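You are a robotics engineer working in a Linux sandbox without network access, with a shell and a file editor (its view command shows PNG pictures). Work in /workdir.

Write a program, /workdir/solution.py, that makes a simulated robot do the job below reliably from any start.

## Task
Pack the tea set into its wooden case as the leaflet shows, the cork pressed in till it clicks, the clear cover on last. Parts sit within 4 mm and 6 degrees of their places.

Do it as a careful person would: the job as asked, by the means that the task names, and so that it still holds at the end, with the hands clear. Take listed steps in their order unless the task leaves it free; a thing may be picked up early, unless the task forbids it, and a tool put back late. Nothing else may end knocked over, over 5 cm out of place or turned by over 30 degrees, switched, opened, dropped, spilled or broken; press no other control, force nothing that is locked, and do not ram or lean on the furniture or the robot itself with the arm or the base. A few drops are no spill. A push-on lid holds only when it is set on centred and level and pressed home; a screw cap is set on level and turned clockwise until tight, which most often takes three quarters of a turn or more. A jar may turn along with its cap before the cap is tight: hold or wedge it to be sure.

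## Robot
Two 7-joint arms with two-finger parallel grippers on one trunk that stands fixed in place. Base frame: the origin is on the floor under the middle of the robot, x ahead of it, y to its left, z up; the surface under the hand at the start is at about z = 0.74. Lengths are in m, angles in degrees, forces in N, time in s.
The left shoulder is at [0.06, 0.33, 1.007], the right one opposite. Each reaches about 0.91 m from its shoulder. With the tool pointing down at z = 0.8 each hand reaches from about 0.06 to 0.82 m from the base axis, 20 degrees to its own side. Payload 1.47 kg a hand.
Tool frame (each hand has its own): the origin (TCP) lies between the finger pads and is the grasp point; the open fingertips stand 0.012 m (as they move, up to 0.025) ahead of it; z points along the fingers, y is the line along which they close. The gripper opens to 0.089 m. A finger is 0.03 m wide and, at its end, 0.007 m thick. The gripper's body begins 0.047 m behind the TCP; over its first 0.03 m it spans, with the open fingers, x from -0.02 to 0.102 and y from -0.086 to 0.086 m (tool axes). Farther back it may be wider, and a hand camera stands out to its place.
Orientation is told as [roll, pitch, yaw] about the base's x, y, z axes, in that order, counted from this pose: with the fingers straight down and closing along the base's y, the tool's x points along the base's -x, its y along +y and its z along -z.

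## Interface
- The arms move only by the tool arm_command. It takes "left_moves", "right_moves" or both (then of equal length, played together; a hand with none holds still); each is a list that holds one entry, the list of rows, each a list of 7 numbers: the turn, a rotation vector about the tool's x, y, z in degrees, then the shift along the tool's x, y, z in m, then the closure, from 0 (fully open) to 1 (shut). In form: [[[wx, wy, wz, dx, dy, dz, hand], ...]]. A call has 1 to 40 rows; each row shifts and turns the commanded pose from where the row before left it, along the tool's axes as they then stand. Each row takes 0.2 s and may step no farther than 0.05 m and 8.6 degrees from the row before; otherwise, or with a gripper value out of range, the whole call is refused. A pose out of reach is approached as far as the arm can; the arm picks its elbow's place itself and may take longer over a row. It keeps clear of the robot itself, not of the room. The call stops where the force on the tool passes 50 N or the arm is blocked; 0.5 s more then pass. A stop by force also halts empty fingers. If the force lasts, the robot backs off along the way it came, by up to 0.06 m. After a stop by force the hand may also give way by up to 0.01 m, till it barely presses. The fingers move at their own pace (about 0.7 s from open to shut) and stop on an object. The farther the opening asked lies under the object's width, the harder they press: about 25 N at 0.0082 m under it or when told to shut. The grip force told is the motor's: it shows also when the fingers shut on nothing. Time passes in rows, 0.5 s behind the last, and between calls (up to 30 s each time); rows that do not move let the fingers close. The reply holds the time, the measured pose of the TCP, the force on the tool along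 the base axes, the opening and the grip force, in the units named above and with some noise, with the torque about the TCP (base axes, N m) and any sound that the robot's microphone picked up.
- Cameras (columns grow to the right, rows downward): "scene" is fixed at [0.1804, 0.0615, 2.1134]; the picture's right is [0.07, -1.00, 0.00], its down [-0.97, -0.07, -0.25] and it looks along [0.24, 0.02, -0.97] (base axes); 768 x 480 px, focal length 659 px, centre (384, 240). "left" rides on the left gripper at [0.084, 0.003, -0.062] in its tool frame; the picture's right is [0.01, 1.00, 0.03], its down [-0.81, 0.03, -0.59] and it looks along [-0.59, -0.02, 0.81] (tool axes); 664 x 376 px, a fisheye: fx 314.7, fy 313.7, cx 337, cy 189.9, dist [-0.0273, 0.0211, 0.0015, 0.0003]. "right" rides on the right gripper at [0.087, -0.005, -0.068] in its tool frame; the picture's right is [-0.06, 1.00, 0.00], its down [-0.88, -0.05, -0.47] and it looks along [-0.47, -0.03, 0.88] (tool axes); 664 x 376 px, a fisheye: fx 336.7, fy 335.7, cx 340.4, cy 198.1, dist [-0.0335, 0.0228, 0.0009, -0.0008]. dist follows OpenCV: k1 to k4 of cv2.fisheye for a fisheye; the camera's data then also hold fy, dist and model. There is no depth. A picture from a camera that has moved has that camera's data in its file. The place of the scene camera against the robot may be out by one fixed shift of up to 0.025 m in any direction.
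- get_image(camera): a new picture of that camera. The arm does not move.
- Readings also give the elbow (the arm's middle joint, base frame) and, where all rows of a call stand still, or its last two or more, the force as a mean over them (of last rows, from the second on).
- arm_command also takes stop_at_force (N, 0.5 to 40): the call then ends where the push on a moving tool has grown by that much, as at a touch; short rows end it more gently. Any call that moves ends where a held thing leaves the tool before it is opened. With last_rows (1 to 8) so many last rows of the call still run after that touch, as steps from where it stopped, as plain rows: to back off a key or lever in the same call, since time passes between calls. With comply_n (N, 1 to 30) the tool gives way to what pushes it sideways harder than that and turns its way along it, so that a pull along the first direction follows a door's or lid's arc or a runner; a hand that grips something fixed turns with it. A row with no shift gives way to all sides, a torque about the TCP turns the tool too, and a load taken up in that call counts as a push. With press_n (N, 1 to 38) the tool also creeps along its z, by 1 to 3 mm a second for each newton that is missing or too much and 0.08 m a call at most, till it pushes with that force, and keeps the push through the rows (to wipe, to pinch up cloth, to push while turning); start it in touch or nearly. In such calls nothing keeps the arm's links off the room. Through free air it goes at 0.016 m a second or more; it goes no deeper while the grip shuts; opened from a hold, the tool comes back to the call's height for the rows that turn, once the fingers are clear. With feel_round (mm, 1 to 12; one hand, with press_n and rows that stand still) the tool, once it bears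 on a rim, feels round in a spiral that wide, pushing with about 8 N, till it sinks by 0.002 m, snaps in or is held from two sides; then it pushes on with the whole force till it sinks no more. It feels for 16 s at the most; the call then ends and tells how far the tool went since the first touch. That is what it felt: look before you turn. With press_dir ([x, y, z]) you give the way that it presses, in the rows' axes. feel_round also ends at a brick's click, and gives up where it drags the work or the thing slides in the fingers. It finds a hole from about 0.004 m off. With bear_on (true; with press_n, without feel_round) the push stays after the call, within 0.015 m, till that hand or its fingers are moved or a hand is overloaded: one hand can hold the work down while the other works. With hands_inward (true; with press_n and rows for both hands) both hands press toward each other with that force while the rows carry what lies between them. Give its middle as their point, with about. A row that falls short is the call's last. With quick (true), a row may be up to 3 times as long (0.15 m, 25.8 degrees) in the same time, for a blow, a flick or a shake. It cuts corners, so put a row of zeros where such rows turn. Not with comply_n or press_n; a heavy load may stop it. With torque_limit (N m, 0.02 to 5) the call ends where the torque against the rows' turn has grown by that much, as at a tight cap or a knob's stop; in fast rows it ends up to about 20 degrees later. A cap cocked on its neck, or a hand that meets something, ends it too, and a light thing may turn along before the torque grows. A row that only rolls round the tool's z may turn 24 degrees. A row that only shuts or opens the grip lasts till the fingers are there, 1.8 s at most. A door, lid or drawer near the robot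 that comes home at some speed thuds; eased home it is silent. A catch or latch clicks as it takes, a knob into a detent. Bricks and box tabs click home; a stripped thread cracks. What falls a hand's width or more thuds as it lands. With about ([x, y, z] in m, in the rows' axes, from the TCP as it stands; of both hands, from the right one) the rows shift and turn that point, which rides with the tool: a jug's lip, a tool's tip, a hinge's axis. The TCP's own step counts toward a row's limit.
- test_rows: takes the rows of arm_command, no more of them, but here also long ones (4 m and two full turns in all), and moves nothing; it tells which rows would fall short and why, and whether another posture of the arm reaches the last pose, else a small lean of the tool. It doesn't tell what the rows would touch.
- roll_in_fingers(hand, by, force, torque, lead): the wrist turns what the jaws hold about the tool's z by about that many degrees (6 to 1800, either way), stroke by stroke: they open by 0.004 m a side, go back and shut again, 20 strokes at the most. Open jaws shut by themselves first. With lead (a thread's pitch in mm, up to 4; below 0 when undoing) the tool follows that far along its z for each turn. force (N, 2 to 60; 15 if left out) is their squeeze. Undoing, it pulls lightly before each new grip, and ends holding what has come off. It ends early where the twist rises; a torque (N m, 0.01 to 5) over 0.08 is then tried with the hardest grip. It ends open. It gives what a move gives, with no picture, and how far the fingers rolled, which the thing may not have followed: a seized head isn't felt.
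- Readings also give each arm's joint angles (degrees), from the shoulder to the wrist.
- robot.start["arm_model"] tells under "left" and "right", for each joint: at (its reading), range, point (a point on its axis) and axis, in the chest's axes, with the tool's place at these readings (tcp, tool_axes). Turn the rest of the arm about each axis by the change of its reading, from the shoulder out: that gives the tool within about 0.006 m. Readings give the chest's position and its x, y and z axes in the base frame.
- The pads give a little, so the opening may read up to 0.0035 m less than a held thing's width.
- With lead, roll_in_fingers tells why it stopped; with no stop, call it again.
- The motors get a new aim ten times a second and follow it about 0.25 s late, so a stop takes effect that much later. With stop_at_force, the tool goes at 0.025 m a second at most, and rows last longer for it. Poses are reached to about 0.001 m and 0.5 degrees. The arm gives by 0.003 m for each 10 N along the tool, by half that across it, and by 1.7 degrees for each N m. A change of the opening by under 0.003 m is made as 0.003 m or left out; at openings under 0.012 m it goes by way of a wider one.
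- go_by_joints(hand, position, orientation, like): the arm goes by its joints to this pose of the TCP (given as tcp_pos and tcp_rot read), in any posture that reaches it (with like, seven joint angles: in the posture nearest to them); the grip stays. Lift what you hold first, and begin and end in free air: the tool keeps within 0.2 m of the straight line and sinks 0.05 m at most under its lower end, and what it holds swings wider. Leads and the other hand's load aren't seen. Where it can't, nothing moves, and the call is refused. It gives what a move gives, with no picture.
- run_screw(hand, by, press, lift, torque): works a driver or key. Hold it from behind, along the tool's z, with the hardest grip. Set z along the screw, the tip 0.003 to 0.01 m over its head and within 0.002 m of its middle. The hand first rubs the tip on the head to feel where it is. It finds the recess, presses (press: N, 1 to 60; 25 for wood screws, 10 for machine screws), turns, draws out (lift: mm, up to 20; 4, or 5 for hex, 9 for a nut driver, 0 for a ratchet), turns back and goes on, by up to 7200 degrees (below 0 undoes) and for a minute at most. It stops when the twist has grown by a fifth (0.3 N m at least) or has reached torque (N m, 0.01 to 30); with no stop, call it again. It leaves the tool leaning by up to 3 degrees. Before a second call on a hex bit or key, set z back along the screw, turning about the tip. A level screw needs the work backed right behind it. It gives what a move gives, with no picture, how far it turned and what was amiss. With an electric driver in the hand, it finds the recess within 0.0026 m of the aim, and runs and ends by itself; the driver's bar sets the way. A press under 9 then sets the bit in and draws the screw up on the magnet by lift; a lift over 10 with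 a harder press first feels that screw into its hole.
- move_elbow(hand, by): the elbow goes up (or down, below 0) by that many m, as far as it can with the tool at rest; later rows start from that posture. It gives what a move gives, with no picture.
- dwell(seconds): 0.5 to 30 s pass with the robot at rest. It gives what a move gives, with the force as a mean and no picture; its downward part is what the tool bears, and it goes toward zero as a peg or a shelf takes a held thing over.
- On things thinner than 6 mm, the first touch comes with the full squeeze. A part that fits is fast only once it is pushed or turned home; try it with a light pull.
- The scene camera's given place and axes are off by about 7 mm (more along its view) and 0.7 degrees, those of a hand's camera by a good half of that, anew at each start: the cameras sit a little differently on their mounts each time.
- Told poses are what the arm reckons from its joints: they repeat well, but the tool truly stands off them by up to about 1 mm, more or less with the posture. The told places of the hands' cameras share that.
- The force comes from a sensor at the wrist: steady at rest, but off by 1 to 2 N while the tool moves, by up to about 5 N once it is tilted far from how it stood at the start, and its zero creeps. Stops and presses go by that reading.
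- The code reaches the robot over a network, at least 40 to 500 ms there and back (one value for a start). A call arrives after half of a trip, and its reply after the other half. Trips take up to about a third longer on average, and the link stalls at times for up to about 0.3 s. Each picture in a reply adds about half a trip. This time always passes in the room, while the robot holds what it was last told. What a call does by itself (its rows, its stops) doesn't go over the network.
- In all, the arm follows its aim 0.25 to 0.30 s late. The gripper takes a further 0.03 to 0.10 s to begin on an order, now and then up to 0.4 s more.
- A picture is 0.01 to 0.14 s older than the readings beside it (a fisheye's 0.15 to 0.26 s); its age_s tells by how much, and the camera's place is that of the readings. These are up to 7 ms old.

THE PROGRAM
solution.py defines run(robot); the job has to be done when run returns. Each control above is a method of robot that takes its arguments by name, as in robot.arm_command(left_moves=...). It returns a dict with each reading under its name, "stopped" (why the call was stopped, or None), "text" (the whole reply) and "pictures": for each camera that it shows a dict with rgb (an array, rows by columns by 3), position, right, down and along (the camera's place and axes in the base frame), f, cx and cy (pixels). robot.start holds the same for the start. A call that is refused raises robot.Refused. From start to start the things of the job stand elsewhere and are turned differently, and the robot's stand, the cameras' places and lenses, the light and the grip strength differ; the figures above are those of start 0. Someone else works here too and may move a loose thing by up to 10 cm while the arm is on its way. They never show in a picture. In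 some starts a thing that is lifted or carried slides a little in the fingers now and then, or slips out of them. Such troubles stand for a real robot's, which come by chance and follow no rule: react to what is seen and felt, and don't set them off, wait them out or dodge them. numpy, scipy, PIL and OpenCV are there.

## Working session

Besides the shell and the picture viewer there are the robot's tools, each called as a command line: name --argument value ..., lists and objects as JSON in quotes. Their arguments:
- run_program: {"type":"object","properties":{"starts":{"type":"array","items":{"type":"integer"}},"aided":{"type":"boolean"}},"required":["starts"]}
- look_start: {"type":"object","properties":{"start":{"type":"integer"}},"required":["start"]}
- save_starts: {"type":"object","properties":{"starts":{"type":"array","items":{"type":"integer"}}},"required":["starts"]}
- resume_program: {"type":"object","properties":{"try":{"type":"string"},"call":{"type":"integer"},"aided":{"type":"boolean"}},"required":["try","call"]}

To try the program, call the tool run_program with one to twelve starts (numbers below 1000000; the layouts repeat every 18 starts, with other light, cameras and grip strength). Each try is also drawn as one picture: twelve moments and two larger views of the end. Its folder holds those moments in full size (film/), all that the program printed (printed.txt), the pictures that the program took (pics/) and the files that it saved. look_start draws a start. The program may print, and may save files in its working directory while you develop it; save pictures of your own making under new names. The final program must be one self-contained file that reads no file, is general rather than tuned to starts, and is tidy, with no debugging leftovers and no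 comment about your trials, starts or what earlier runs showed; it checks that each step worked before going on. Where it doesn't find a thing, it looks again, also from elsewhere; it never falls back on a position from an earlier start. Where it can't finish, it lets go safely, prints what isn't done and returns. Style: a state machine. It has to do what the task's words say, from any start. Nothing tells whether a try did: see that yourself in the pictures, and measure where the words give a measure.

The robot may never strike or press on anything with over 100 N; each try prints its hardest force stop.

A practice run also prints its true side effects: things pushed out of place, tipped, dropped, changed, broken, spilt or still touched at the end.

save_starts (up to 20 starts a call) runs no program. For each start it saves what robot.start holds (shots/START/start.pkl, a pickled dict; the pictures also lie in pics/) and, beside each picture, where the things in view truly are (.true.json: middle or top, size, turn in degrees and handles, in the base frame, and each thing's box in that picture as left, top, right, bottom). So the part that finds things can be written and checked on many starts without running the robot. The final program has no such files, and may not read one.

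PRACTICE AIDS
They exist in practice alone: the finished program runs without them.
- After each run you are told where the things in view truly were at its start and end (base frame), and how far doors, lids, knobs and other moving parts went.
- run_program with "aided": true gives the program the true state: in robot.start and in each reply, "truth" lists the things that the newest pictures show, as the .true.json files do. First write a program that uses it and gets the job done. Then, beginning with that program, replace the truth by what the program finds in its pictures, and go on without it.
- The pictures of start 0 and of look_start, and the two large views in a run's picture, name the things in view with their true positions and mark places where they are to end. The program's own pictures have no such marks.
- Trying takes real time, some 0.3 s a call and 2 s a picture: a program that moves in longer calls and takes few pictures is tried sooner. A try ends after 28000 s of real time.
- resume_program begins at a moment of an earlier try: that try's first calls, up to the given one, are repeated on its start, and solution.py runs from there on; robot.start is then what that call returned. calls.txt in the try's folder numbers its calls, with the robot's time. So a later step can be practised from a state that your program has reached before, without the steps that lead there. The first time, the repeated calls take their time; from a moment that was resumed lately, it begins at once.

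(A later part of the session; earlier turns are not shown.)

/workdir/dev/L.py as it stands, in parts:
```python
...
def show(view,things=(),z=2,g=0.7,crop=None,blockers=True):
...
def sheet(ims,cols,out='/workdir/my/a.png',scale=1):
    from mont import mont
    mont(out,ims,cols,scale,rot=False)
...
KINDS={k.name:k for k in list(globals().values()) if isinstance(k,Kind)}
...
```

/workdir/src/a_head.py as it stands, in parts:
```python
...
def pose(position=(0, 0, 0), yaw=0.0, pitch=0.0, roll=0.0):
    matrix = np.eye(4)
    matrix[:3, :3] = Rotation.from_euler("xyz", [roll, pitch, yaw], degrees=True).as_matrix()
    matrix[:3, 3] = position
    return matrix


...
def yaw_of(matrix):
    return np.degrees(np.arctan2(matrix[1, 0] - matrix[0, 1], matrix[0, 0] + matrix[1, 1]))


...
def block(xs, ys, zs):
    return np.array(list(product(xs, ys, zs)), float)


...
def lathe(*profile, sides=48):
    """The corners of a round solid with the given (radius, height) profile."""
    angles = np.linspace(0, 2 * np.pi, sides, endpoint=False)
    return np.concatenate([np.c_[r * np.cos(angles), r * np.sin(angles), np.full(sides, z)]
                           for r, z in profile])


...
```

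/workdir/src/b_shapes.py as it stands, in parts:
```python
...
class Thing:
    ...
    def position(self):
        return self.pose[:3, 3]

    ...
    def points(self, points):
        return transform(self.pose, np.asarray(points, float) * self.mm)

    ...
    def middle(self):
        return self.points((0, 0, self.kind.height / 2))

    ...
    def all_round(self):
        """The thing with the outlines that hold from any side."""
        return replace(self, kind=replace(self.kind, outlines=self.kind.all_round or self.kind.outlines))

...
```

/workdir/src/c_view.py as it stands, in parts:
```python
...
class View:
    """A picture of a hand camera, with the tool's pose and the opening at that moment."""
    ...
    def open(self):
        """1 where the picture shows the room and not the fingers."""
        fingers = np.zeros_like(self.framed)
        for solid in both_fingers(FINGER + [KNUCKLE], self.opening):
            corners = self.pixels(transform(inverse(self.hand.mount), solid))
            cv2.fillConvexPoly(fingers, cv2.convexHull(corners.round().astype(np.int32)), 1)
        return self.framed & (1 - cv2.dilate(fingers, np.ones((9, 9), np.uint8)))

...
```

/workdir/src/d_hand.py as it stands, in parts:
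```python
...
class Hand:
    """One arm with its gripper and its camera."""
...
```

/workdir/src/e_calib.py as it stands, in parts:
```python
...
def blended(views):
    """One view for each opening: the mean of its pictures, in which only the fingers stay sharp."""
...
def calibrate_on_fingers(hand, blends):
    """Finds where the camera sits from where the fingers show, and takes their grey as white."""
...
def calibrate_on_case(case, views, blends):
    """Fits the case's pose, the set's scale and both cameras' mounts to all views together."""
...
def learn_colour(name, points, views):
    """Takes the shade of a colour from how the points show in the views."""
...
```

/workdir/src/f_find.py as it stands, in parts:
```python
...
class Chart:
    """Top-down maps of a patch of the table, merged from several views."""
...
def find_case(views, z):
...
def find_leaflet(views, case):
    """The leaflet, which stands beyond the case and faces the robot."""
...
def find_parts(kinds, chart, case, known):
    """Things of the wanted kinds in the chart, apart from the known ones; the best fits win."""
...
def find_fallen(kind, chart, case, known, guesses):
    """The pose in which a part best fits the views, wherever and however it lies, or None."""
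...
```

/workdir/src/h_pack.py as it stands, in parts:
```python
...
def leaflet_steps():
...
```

```bash
cd /workdir/src; cat f_find.py
```

```text
# ---------------------------------------------------------------- finding the things

GOOD_FIT, FAIR_FIT = 0.55, 0.35     # the share of its outline that a standing and a fallen thing have to show


def edge_field(image):
    """Edges as complex numbers: the square of their strength, at twice their angle."""
    image = cv2.GaussianBlur(image, (0, 0), 0.7)
    down, right = np.gradient(np.atleast_3d(image), axis=(0, 1))
    return ((down + 1j * right) ** 2).sum(axis=2)


def correlated(image, kernel):
    return sum(cv2.filter2D(np.float32(part(image)), -1, np.float32(part(kernel)), borderType=cv2.BORDER_CONSTANT)
               for part in (np.real, np.imag) if part(kernel).any()) / np.abs(kernel).sum()


class Chart:
    """Top-down maps of a patch of the table, merged from several views."""

    def __init__(self, views, centre, halves, step):
        self.views, self.step = views, step
        axes = [np.arange(middle - half, middle + half, step) for middle, half in zip(centre, halves)]
        self.places = np.float32(np.dstack(np.meshgrid(*axes, [0], indexing="ij")))

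    def merged(self, z, values):
        """The mean over the views of values(view, pixels) at height z; steep views count most."""
        points, total, weight = self.places + UP * z, np.zeros(self.places.shape[:2]), 0
        for view in self.views:
            pixels = view.project(points)
            share = sample(view.open, pixels) * unit(view.camera[:3, 3] - points)[..., 2] ** 4
            total, weight = total + share * values(view, pixels), weight + share
        return total / (weight + 1e-12)

    def colour(self, z, name):
        return self.merged(z, lambda view, pixels: view.colour_at(name, pixels))

    def own_colour(self, z, name, solids):
        """The colour at height z. A view tells nothing where it is blocked or looks on to one of the solids."""
        points, values = self.places + UP * z, []
        for view in self.views:
            eye, pixels = view.camera[:3, 3], view.project(points)
            value = np.where(sample(view.open, pixels), view.colour_at(name, pixels), 0.3)
            strong = value > 0.3
            value[strong] = np.where(hidden(eye, eye + unit(points[strong] - eye), solids, 3 * MM), 0.3, value[strong])
            values.append(value)
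        return np.mean(values, axis=0)

    def edges(self, z):
        def clear_edges(view, pixels):
            edges = edge_field(np.float32(sample(view.rgb, pixels)))
            return edges / (np.abs(edges) + 20)
        return self.merged(z, clear_edges)

    def footprint(self, corners, yaw=0.0, grown=0.0):
        """A small map that is 1 under the corners' hull."""
        cells = transform(pose(yaw=yaw), corners)[:, :2] / self.step
        half = int(np.abs(cells).max() + 0.025 / self.step)
        planes = ConvexHull(cells).equations
        grid = np.moveaxis(np.mgrid[-half:half + 1, -half:half + 1], 0, 2)
        outside = (grid @ planes[:, :2].T + planes[:, 2]).max(axis=2)
        return np.float32(np.clip(0.5 + grown / self.step - outside, 0, 1))

    def share(self, colour, corners, yaw=0.0):
        """At each place, how much of the footprint has the colour."""
        return correlated(colour, self.footprint(corners, yaw))

    def contrast(self, colour, corners, yaw=0.0, band=12 * MM):
        """At each place, how much more colour lies within the footprint than around it."""
        around = self.footprint(corners, yaw, band) - self.footprint(corners, yaw, 2 * MM)
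        return self.share(colour, corners, yaw) - correlated(colour, around)

    def rim(self, edges, corners, yaw=0.0):
        """At each place, how well the edges follow the footprint's outline."""
        return correlated(edges, edge_field(self.footprint(corners, yaw)))

    def peaks(self, scores, yaws, z, apart=(0.03, 0.03)):
        """The poses and scores of the peaks in the score maps (one for each yaw), best first."""
        best, turn = np.max(scores, axis=0), np.argmax(scores, axis=0)
        while best.max() > 0.15:
            cell = np.unravel_index(best.argmax(), best.shape)
            place = pose(self.places[cell] + UP * z, yaws[turn[cell]])
            yield place, best[cell]
            best = best * (np.abs(transform(inverse(place), self.places)[..., :2]) > apart).any(axis=2)


def sightings_of(thing, views, others, frame):
    """The thing's outlines in the views, where x moves it in the axes of frame."""
    local = scaled(inverse(frame) @ thing.pose, thing.mm)
    blockers = [solid for other in others if other is not thing and length(other.position - thing.position) < 0.25
                for solid in other.screens()]

    def in_camera(view):
        to_camera = inverse(view.camera) @ frame
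        return lambda x: to_camera @ motion(x) @ local

    return [Sighting(view, outline, in_camera(view), blockers) for view in views for outline in thing.kind.outlines]


def measure(thing, views, others, spread, frame=None):
    """The pose that best fits the thing's outlines in the views, and the fit.

    spread tells how far it may be shifted (mm) and turned (degrees) in the axes of frame.
    """
    frame = thing.pose if frame is None else frame
    spread = np.array(spread) * (MM, MM, MM, 1, 1, thing.kind.period > 15) + 1e-5
    sightings = sightings_of(thing, views, others, frame)
    found = fit(sightings, spread, (4, 2, 2))
    for start in [np.zeros(6)] + [side * step for step in np.diag(spread) for side in (1, -1)
                                  if step[:3].sum() > 1.6 * MM or step[3:].sum() > 2.5]:
        if found.support < 0.9 and len(views) < 3:
            found = max(found, fit(sightings, spread, (8, 4, 2, 2), start),
                        key=lambda entry: entry.support - 0.02 * length(entry.x / spread))
    return frame @ motion(found.x) @ inverse(frame) @ thing.pose, found


def measure_at_rest(thing, views, others):
    """Measures a thing that is not held. One that stands upright keeps its height."""
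    if not thing.upright:
        return measure(thing.all_round(), views, others, (2, 2, 2, 2, 2, 2))
    place, found = measure(thing, views, others, (3, 3, 0.3, 0, 0, 8 if thing.kind is FROG else 2))
    return standing(place, thing.position[2]), found


def measure_held(thing, views, others, spread, tool):
    """Measures a thing in the fingers. Where it does not show as expected, it may have slid or swung there."""
    pads = tool @ pose((0, 0, 0.015))
    place, found = measure(thing, views, others, spread, pads)
    if found.support < 0.85:
        guesses = [pads @ pose((0, 0, slide * MM), pitch=swing) @ inverse(pads) @ thing.pose
                   for slide, swing in product(range(0, 21, 4), (0, 12, -12))]
        fits = [measure(replace(thing, pose=guess), views, others, spread, pads) for guess in guesses]
        slid = max(fits, key=lambda entry: entry[1].support)
        if 1 - slid[1].support < 0.62 * (1 - found.support):
            return slid
    return place, found


def facing_pose(thing, views, others):
    """The thing's pose, turned the way in which it best fits the views."""
    fits = [measure(replace(thing, pose=thing.pose @ pose(yaw=turn)), views, others, (1, 1, 0.3, 0, 0, 15))
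            for turn in range(0, 360, 40)]
    return standing(max(fits, key=lambda entry: entry[1].support)[0], thing.position[2])


def arm_offset(side, view, held):
    """The shift that makes the other hand's view agree with the fingers of the hand that holds a part."""
    fingers = Sighting(side, finger_outline(view.opening), lambda x: inverse(side.camera) @ shifted(view.tool, -x),
                       held.solids())
    found = fit([fingers], [1.5 * MM] * 3, (6, 3, 2))
    arm_offset.f = found
    return found.x * (found.support > 0.6)


def standing(place, z):
    """The upright pose at height z that is nearest to a fitted one."""
    return pose((*place[:2, 3], z), yaw_of(place))


def nearest_views(views, position, count=4):
    showing = [view for view in views if sample(view.open, view.project(position[None]))[0]]
    return sorted(showing, key=lambda view: length(view.camera[:3, 3] - position))[:count]


def find_case(views, z):
    chart = Chart(views, (0.5, 0.1), (0.45, 0.75), 6 * MM)
    wood, yaws = chart.colour(z + 0.02, "wood"), np.arange(-180, 0, 3)
    found = []
    for mm in np.arange(0.88, 1.13, 0.04) * MM:
        scores = [chart.contrast(wood, slab(120, 85, 0, 0) * mm, yaw) for yaw in yaws]
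        found += [(score, Thing(CASE, place, mm)) for place, score in islice(chart.peaks(scores, yaws, z), 1)]
    score, case = max(found, key=lambda entry: entry[0], default=(0, None))
    if score < 0.4:
        raise Trouble("the case is not to be seen")
    return case


def find_leaflet(views, case):
    """The leaflet, which stands beyond the case and faces the robot."""
    z, middle = case.position[2], case.position + (0.2, 0, 0)
    chart = Chart(views, middle, (0.4, 0.45), 6 * MM)
    table, yaws = chart.colour(z, "table"), np.arange(-126, -53, 3)
    beyond = (np.abs(chart.places[..., :2] - middle[:2]) < (0.12, 0.2)).all(axis=2)
    scores = [beyond * chart.contrast(-table, block((-0.21, 0.21), (0, 0.1), (0,)), yaw, 20 * MM) for yaw in yaws]
    return [Thing(LEAFLET, place, MM) for place, _ in islice(chart.peaks(scores, yaws, z), 1)]


def divider_spots(chart, corners, z):
    """Looks closely at the places with tan lines for the top edge of a standing divider."""
    top = z + corners[:, 2].max()
    tan, yaws = chart.colour(top, "tan"), np.arange(0, 180, 5)
    lines = chart.peaks([chart.contrast(tan, corners * (1, 2, 0), yaw) for yaw in yaws], yaws, z, (0.12, 0.09))
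    for place, _ in islice(lines, 5):
        patch = Chart(nearest_views(chart.views, place[:3, 3], 8), place[:3, 3], (0.19, 0.19), 1.25 * MM)
        tan, edges, turns = patch.colour(top, "tan"), patch.edges(top), yaw_of(place) + np.arange(-20, 20, 0.8)
        scores = [patch.rim(edges, corners, yaw) * patch.share(tan, corners, yaw) ** 2 for yaw in turns]
        yield from islice(patch.peaks(scores, turns, z, corners.max(axis=0)[:2] + 2 * MM), 5)


def spots(chart, kind, case):
    """Poses on the table where the chart shows something like a part of this kind."""
    z, mm, yaws = case.position[2], case.mm, [0]
    if kind is COVER:
        handle, frame, yaws = chart.colour(z + 106 * mm, "wood"), chart.edges(z + 90 * mm), np.arange(0, 180, 2)
        scores = [chart.contrast(handle, slab(35, 7, 0, 0) * mm, yaw) / 3
                  + chart.rim(frame, slab(109, 75.5, 0, 0) * mm, yaw) for yaw in yaws]
    elif kind in DIVIDERS:
        return sorted(divider_spots(chart, kind.corners * mm, z + GROOVE * mm), key=lambda spot: -spot[1])
    elif kind is FROG:
        scores = [chart.contrast(chart.colour(z + 44 * mm, "green"), lathe((13 * mm, 0)))]
    else:
        level, disc = z + (11 if kind is LID else kind.height - 1) * mm, lathe((kind.radius * mm, 0))
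        share = chart.share(chart.colour(level, kind.colour), disc)
        scores = [chart.rim(chart.edges(level), disc) * np.sqrt(np.abs(share))]
    return chart.peaks(scores, yaws, z, kind.halves * mm + 2 * MM)


def find_parts(kinds, chart, case, known):
    """Things of the wanted kinds in the chart, apart from the known ones; the best fits win."""
    def crowded(thing, others):
        return any(other.kind.outlines and overlap(thing, other) for other in others)

    candidates = []
    for kind in set(kinds):
        for place, score in islice(spots(chart, kind, case), {COVER: 2, SHORT: 14}.get(kind, 7)):
            thing = Thing(kind, place, case.mm)
            views = nearest_views(chart.views, thing.position)
            if views and not crowded(thing, known):
                if kind is FROG:
                    thing.pose = facing_pose(thing, views, known)
                thing.pose, found = measure(thing, views, known, (4, 4, 0, 0, 0, 2))
                thing.dbg = (score, found.support)
                if found.support > 0.45:
                    candidates.append((found.support + min(score, 0.6) / 2, thing))
    wanted, parts = list(kinds), []
    for _, thing in sorted(candidates, key=lambda entry: (entry[1].kind is SHORT, -entry[0])):
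        if thing.kind in wanted and not crowded(thing, parts):
            wanted.remove(thing.kind)
            parts.append(thing)
    find_parts.c = candidates
    return parts


def main_colour(kind):
    return {CORK: "tan", FROG: "green"}.get(kind, kind.outlines and kind.colour)


def likely_poses(kind, colour, chart, case, known, count=1200):
    """Poses, turned any way, in which a part fills the space that has the colour.

    Those that fit well, lie near the chart's middle and have few better neighbours come first.
    """
    outline, random = kind.outlines[-1 if kind in (FROG, COVER) else 0], np.random.default_rng(0)
    levels = case.position[2] + 0.09 * (kind is COVER) + np.arange(0, 0.115, chart.step)
    places = chart.places[:, :, None] + UP * levels[:, None]
    alike = [solid for thing in known for solid in thing.solids()
             if thing.kind is LEAFLET or colour == "bark" or main_colour(thing.kind) == colour != "wood"]
    volume = np.dstack([chart.own_colour(z, colour, alike) ** 2 for z in levels])

    corners = np.concatenate(outline.solids)
    corners = corners[corners[:, 2] > 12] if kind in (MUG, CADDY, CUP) else corners
    centre = (corners.max(axis=0) + corners.min(axis=0)) / 2
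    cloud = random.uniform(-1, 1, (4000, 3)) * (corners.max(axis=0) - centre + 9)
    planes = faces(np.r_[corners, corners - UP * 9 * (kind is INFUSER)] - centre)
    depth = (cloud @ planes[:, :3].T + planes[:, 3]).max(axis=1)
    probes = np.r_[cloud[depth < 0][:80], cloud[(depth > 3) & (depth < 9)][:80]] * case.mm

    def score(positions, turns):
        cells = (probes @ turns.as_matrix().transpose(0, 2, 1) + positions[:, None] - places[0, 0, 0]) / chart.step
        values = map_coordinates(volume, cells.transpose(2, 0, 1), order=1)
        return values[:, :80].mean(axis=1) - 0.6 * values[:, 80:].mean(axis=1)

    broad = grey_opening(volume, (int(0.07 / chart.step),) * 2 + (1,)) * (colour in ("grey", "bark"))
    weights = (volume - broad).ravel().astype(float) ** 3 + 1e-9
    positions = random.choice(places.reshape(-1, 3), count, p=weights / weights.sum())
    tumbled = (random.uniform(size=(count, 1)) < 0.75) & (kind is not COVER)
    turns = Rotation.from_quat(random.normal(size=(count, 4)) * np.where(tumbled, 1, (0.1, 0.1, 1, 1)))
    scores, lever = score(positions, turns), length(probes).max()
    for size in np.geomspace(12 * MM, 1.5 * MM, 90):
        sizes = size * random.uniform(size=(2, count, 1))
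        moved = positions + sizes[0] * random.normal(size=(count, 3))
        turned = turns * Rotation.from_rotvec(sizes[1] * random.normal(size=(count, 3)) / (0.025, lever, lever))
        trial = score(moved, turned)
        better = (trial > scores) & ((kind is not COVER) | (turned.as_matrix()[:, 2, 2] > 0.8))
        positions[better], turns[better], scores[better] = moved[better], turned[better], trial[better]
    rivals = ((length(positions[:, None] - positions) < 0.04) & (scores > scores[:, None])).sum(axis=1)
    order = np.argsort(0.03 * np.log1p(rivals) + length(positions - places.mean(axis=(0, 1, 2))) - scores)
    return [motion(np.r_[positions[k], turns[k].as_rotvec(degrees=True)]) @ pose(-centre * case.mm) for k in order]


def find_fallen(kind, chart, case, known, guesses):
    """The pose in which a part best fits the views, wherever and however it lies, or None."""
    hollow = (REST, MUG) if kind is INFUSER else (REST,)
    solids = [solid for thing in known if thing.kind not in hollow for solid in thing.solids()] + [table_solid(case)]
    middle = pose(UP * kind.height * (0.9 if kind is COVER else 0.5) * case.mm)
    marks = [(0, 0, z) for z in np.linspace(0, kind.height, 3)] + [(0, kind.radius, 0)] * (kind is FROG)
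    body = kind.corners if kind is COVER else np.r_[kind.skin, marks]

    def sunk(thing):
        return max(0, -clearance(thing.points(body), solids) / MM - 2.5)

    def settled(thing, reaches):
        sightings = sightings_of(thing.all_round(), chart.views, known, thing.pose @ middle)
        found = fit(sightings, [0.01] * 3 + [20] * 3, reaches)
        thing = replace(thing, pose=thing.pose @ middle @ motion(found.x) @ inverse(middle))
        return found.support * found.count / (found.count + 40) - 0.03 * sunk(thing), thing

    def alike(thing, other):
        return (other.kind is kind and length(thing.points(marks) - other.points(marks)).max() < 8 * MM
                and (kind.period != 180 or abs(thing.pose[:, 0] @ other.pose[:, 0]) > 0.99))

    def distinct(things, count):
        kept = []
        for thing in things:
            possible = len(kept) < count and sunk(thing) < 6 + kind.radius / 6
            if possible and not any(alike(thing, other) for other in kept + known):
                kept.append(thing)
        return kept

    colours = [main_colour(kind)] + ["bark"] * (kind is LID)
    likely = [likely_poses(kind, colour, chart, case, known) for colour in colours]
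    things = [Thing(kind, place, case.mm) for place in chain(guesses, *zip(*likely))]
    if kind.period == 15:
        for thing, tilt in product(distinct(things, 10), (0, 90)):
            below = (*thing.middle()[:2], case.position[2])
            things.insert(0, replace(thing, pose=thing.laid(below, heading_of(thing.pose), tilt)))
    turns = {COVER: [pose(roll=roll) for roll in range(-16, 17, 8)], FROG: [pose(yaw=yaw) for yaw in range(0, 360, 72)]}
    flips = [middle @ turn @ inverse(middle) for turn in turns.get(kind, [pose(), pose(roll=180)])]
    for count, reaches in ((50, (12, 7, 3)), (8, (7, 4, 2, 2))):
        fits = [settled(replace(thing, pose=thing.pose @ flip), reaches)
                for thing, flip in product(distinct(things, count), flips)]
        fits.sort(key=lambda entry: -entry[0])
        things = [thing for _, thing in fits]
    find_fallen.fits = fits
    for merit, thing in fits:
        if merit > (0.6 if tilt_of(thing.pose) < 10 else FAIR_FIT) and distinct([thing], 1):
            return levelled(thing.pose, case)
    return None


def levelled(place, case):
    """A pose that is nearly upright is made so, on the table or the case's floor if it is about there."""
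    levels = case.position[2] + np.array([0, FLOOR]) * case.mm
    z = next((level for level in levels if abs(level - place[2, 3]) < 1.5 * MM), place[2, 3])
    return standing(place, z) if tilt_of(place) < 3 else place


def table_solid(case):
    return np.array([[0, 0, 1, -case.position[2]]])


def overlap(thing, other):
    """Whether the middle of either thing lies within the footprint of the other."""
    return any(np.all(np.abs(transform(inverse(b.pose), a.position)[:2]) < b.kind.halves * b.mm + 2 * MM)
               for a, b in ((thing, other), (other, thing)))
```

save_starts --starts '[89]'

```text
shots/89: start.pkl, pics/000_scene.true.json, pics/000_right.true.json, pics/000_left.true.json
```

```bash
cd /workdir; cat runs/032_start89/pics/134_left.json; echo; cat dev/hooks.py; cat dev/ed.py; cat dev/lg.py; sed -n 1,60p src/d_hand.py
```

```text
{"position": [0.36, -0.0121, 0.9693], "right": [-0.4282, 0.9035, -0.0193], "down": [0.8014, 0.3895, 0.4538], "along": [0.4175, 0.179, -0.8909], "f": 342.7, "cx": 323.8, "cy": 191.3, "fy": 341.6, "dist": [-0.0544, -0.0081, 0.0014, -0.0013], "model": "fisheye", "age_s": 0.233}


# ---- development hooks (not part of the final program)
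import pickle as _pk, sys as _sys, time as _time, traceback as _tb
_LOG = []; _CAP = 700
class _Spy:
    def __init__(self, robot):
        self._r = robot; self.start = robot.start; self.Refused = robot.Refused; self.truth = robot.start.get('truth'); self.n = 0
    def __getattr__(self, name):
        f = getattr(self._r, name)
        def call(**kw):
            if self.n > _CAP: raise RuntimeError('call cap')
            r = f(**kw); self.n += 1
            st = [x.name for x in _tb.extract_stack()[:-1]]
            st = st[len(st) - st[::-1].index('run'):]
            e = {k: v for k, v in r.items() if k not in ('pictures',)}
            e.update(call=name, n=self.n, stack=st, kw={k: (v if 'moves' not in k else len(v[0])) for k, v in kw.items()}, cpu=_time.process_time())
            if r.get('pictures'): e['pics'] = {c: {k: v for k, v in p.items() if k != 'rgb'} for c, p in r['pictures'].items()}
            h = _sys._getframe(1).f_locals.get('self')
            if hasattr(h, 'side'): e['aim'] = h.aim.copy(); e['side'] = h.side
            if 'truth' in r: self.truth = r['truth']
            if name != 'get_image': e.pop('truth', None)
            _LOG.append(e)
            return r
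        return call
def note(*a, **k):
    p = _sys._getframe(1).f_locals.get('self')
    if hasattr(p, 'things'):
        k['world'] = [(t.kind.name, t.pose.copy(), t.mm) for t in p.things]; k['part'] = p.things.index(p.part) if p.part in p.things else None
    if 'things' in k: k['things'] = [(t.kind.name, t.pose.copy(), t.mm) for t in k['things']]
    _LOG.append({'call': 'note', 'text': ' '.join(str(x) for x in a), **k})
def note_hook(touched, goal, hand):
    note('hook', bool(touched), np.round(step_between(goal, hand.tool) * np.r_[[1000] * 3, 1, 1, 1], 1), hand.force); return touched
_run = run
def run(robot):
    np.set_printoptions(suppress=True, precision=4, linewidth=200)
    try:
        _run(_Spy(robot))
    except Exception:
        x = _sys.exc_info(); print('EXC', repr(x[1]), [(f.name, f.lineno) for f in _tb.extract_tb(x[2])[3:]])
    finally:
        s = {k: v for k, v in robot.start.items() if k != 'pictures'}
        s['pics'] = {c: {k: v for k, v in p.items() if k != 'rgb'} for c, p in robot.start['pictures'].items()}
        _pk.dump((s, _LOG), open('log.pkl', 'wb'))
def sub(f,*pairs):
    p='/workdir/src/'+f+'.py';s=open(p).read()
    for a,b in zip(pairs[::2],pairs[1::2]):
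        assert s.count(a)==1,(f,s.count(a),a[:70])
        s=s.replace(a,b)
    open(p,'w').write(s)
def method(f,name,new):
    """replaces a def (top level or method) by new text ('' deletes)"""
    import ast
    p='/workdir/src/'+f+'.py';s=open(p).read();L=s.split('\n')
    n=[x for x in ast.walk(ast.parse(s)) if isinstance(x,(ast.FunctionDef,ast.ClassDef)) and x.name==name]
    if len(n)>1: n=[x for x in n if x.col_offset==len(new.lstrip('\n'))-len(new.lstrip())]
    assert len(n)==1,(name,len(n));n=n[0]
    a=min([n.lineno]+[d.lineno for d in n.decorator_list])-1
    if new: L[a:n.end_lineno]=new.strip('\n').split('\n')
    else: del L[a:n.end_lineno+(1 if n.col_offset else 2)]
    open(p,'w').write('\n'.join(L))
"""python3 dev/lg.py RUNGLOB [regex] : notes of a run, with errors against the truth (mm in case axes, tilt believed/true)"""
import re
from L import *
def truth_err(kind,P,mm,truth,axes):
    c=transform(P,(0,0,kind.height/2*mm));A=[a for a in truth or [] if NAMES.get(a['name']) is kind]
    if not A: return None
    a=min(A,key=lambda a:length(c-a['centre']))
    return np.r_[(c-a['centre'])@axes[:3,:3]*1000,wrapped(yaw_of(P)-a['yaw'],kind.period if kind.period>15 else 180) if kind.grip_turn>15 or kind.period>15 else 0,tilt_of(P),a['tilt']]
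def notes(d):
    s,log=pickle.load(open(d+'/log.pkl','rb'));n=0;t=0;truth=None
    for e in log:
        n=e.get('n',n);t=e.get('t',t);truth=e.get('truth',truth);err=None;name=''
        x=e['text'] if e['call']=='note' else ('STOP '+str(e.get('stopped'))[14:90]+' '+e['stack'][0] if e.get('stopped') and 'as much as' not in e['stopped'] else None)
        if not x: continue
        w=x.split()[0]
        if e.get('part') is not None: name=e['world'][e['part']][0]
        if w in ('locate','held','check'): k,P,mm=e['world'][e['part']];err=truth_err(KINDS[k],P,mm,truth,e['world'][0][1])
        if w=='target': k,P,mm=[a for a in e['world'] if a[0]==x.split()[1]][0];err=truth_err(KINDS[k],P,mm,truth,e['world'][0][1])
        yield n,t,re.sub(r'\s+',' ',x).replace('[ ','[').replace('-0. ','0 ').replace('0. ','0 '),err,name,e
if __name__=='__main__':
  for d in sorted(glob.glob('/workdir/runs/'+sys.argv[1]+'*')):
    print('==',d.split('/')[-1])
    for n,t,x,err,name,e in notes(d):
        if len(sys.argv)>3 and not int(sys.argv[3])<=n<=int(sys.argv[4]): continue
        if (re.search(sys.argv[2],x) if len(sys.argv)>2 and sys.argv[2] else not re.match('state|locate|lower False|hook False',x)): print(n,x,name if x[0].isupper() else '','' if err is None else 'ERR '+' '.join('%.1f'%v for v in err))
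# ---------------------------------------------------------------- the arms

class Trouble(Exception):
    """A step did not work."""


class Hand:
    """One arm with its gripper and its camera."""

    ROW_SHIFT, ROW_TURN = 0.04, 8.0

    def __init__(self, robot, side):
        self.robot, self.side = robot, side
        start = robot.start
        model = start["arm_model"][side]
        joints = np.array(model["point"])
        tool_z = np.array(model["tool_axes"])[2]
        self.shoulder = joints[0] + start["chest position"]
        self.stretch = length(joints[3] - joints[0]) + length(joints[4] - joints[3])
        self.wrist_back = (model["tcp"] - joints[4]) @ tool_z
        self.wrist_aside = length(np.cross(model["tcp"] - joints[4], tool_z))
        self.swing_sense, self.roll_sense = np.sign(model["axis"][0][2]), -np.sign(model["axis"][6] @ tool_z)
        self.closure = 0.0
        self.held = None        # the pose, in the tool frame, of the part that it holds
        self.clicked = False    # whether something was heard to snap in
        self.read(start)
        self.aim = self.tool
        self.told_mount = self.mount = inverse(self.tool) @ camera_pose(start["pictures"][side])
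        self.white = np.ones(3, np.float32)
        self.palette = dict(PALETTE)

    def read(self, reply):
        roll, pitch, yaw = reply[f"{self.side}_tcp_rot"]
        self.tool = pose(reply[f"{self.side}_tcp_pos"], yaw, pitch, roll) @ FINGERS_DOWN
        self.opening = reply[f"{self.side}_grip_width"]
        self.force = np.array(reply[f"{self.side}_force"])
        self.joints = reply[f"{self.side}_joint angles"]
        self.twist, self.roll = abs(self.joints[2]), self.roll_sense * self.joints[6]

    def look(self):
        return View(self, self.robot.get_image(camera=self.side)["pictures"][self.side], self.opening)

    def bearing(self, position):
        """The direction (degrees) and level distance of a position from the shoulder."""
        x, y = position[:2] - self.shoulder[:2]
        return np.degrees(np.arctan2(y, x)), np.hypot(x, y)

    def position_at(self, direction, distance, z):
        return transform(pose((*self.shoulder[:2], z), direction), (distance, 0, 0))

    def arm(self, tool):
        """The way from the shoulder to the wrist at a pose."""
        return tool[:3, 3] - self.wrist_back * tool[:3, 2] - self.shoulder

    def roll_for(self, tool):
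        """About the last joint's angle at a pose; it is 180 with the camera facing the elbow."""
        arm = self.arm(tool)
        bend = unit(np.cross(arm, np.cross(arm, UP))) * np.sqrt(max(self.stretch ** 2 - arm @ arm, 0))
        x, y, _ = (arm + bend) @ tool[:3, :3]
        return np.degrees(np.arctan2(y, x))
```

```bash
cd /workdir/dev; cat > r89.py <<'E'
from L import *
def note(*a,**k): pass
d='/workdir/runs/032_start89'
class R: start=pickle.load(open('/workdir/shots/89/start.pkl','rb'))
H={h:Hand(R,h) for h in('left','right')}
def V(n,w):
    f=glob.glob(f'{d}/pics/{n:03d}_*.png')[0];c=f.split('_')[-1][:-4]
    return View(H[c],dict(json.load(open(f[:-3]+'json')),rgb=cv2.imread(f)[:,:,::-1].copy()),w)
F=FULL_OPENING
if not os.path.exists('/workdir/my/r89.pkl'):
    views=[V(n,w) for n,w in zip((8,12,16,19,23,29,32,36,40,43),(F,.02,F,F,.02)*2)]
    for h in H.values(): calibrate_on_fingers(h,blended([v for v in views if v.hand is h]))
    case=find_case(views,.74)
    views+=[V(n,.06) for n in (46,49,52,58,61,63)]
    learn_colour("table", case.points(lathe((150, 0), (175, 0), (200, 0))), views)
    learn_colour("brown", case.points(lathe((20, FLOOR), (40, FLOOR))), views)
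    print(calibrate_on_case(case,views,{h:blended([v for v in views if v.hand is h]) for h in H.values()}).support)
    T=[case]+find_leaflet(views,case)
    T+=find_parts([s.kind for s in leaflet_steps()],Chart(views, case.position, (0.4, 0.65), 2.5 * MM), case, T)
    dv=[t for t in T if t.kind in DIVIDERS]
    T.append(Thing(REST,pose((*np.mean([t.position for t in dv],0)[:2],case.position[2]),yaw_of(dv[0].pose)),case.mm))
    for t in T:
        if t.kind is LONG: learn_colour("tan", t.points(block(range(-90, 91, 5), (0,), (24,))), views)
    pickle.dump(({k:(h.mount,h.white,h.palette) for k,h in H.items()},[(t.kind.name,t.pose,t.mm) for t in T]),open('/workdir/my/r89.pkl','wb'))
m,W=pickle.load(open('/workdir/my/r89.pkl','rb'))
for k,h in H.items(): h.mount,h.white,h.palette=m[k]
T=[Thing(KINDS[a],p,mm) for a,p,mm in W];case=T[0]
[t for t in T if t.kind is LONG][0].pose=case.pose@pose((0,0,FLOOR*case.mm))
part=min([t for t in T if t.kind is SHORT],key=lambda t:t.position[0]);T.remove(part)
views=[V(n,F) for n in (134,136,139)]
if __name__=='__main__':
    p=find_fallen(SHORT,Chart(views,views[0].tool[:3,3],(0.2,0.2),3*MM),case,T,[part.pose])
    for me,t in find_fallen.fits: print(round(me,3),t.middle(),t.pose[:3,2],t.pose[:3,0])
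    part.pose=p;pickle.dump(p,open('/workdir/my/r89p.pkl','wb'))
    sheet([show(v,[part.all_round()],z=3,crop=(560,480)) for v in views],3)
E
python3 r89.py
```

```text
0.8704921750963938
0.717 [0.48  0.074 0.757] [ 0.489 -0.872  0.027] [ 0.871  0.485 -0.081]
0.707 [0.48  0.074 0.757] [ 0.489 -0.872  0.026] [-0.871 -0.485  0.08 ]
0.704 [0.48  0.074 0.757] [ 0.489 -0.872  0.026] [-0.871 -0.485  0.08 ]
0.672 [0.48  0.073 0.76 ] [ 0.432 -0.836 -0.339] [-0.872 -0.483  0.081]
0.652 [0.48  0.074 0.757] [-0.489  0.872 -0.031] [-0.87  -0.486  0.08 ]
0.652 [0.48  0.074 0.757] [-0.489  0.872 -0.032] [-0.87  -0.486  0.08 ]
0.651 [0.48  0.074 0.757] [-0.489  0.871 -0.032] [ 0.87   0.486 -0.081]
0.606 [0.478 0.075 0.77 ] [-0.345  0.496 -0.796] [-0.872 -0.484  0.077]
0.585 [0.483 0.069 0.767] [ 0.155 -0.42  -0.894] [-0.871 -0.484  0.077]
0.527 [0.48  0.072 0.757] [-0.437  0.837  0.328] [-0.872 -0.484  0.073]
0.512 [0.465 0.065 0.761] [ 0.433 -0.834 -0.342] [-0.872 -0.484  0.076]
0.507 [0.459 0.062 0.762] [ 0.435 -0.833 -0.343] [-0.871 -0.485  0.073]
0.444 [0.478 0.075 0.77 ] [ 0.347 -0.495  0.797] [-0.872 -0.484  0.079]
0.428 [0.483 0.069 0.766] [-0.173  0.452  0.875] [-0.871 -0.486  0.079]
0.424 [0.462 0.063 0.759] [-0.412  0.818  0.401] [-0.872 -0.481  0.085]
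0.417 [0.459 0.061 0.759] [-0.433  0.826  0.361] [-0.872 -0.486  0.066]
```

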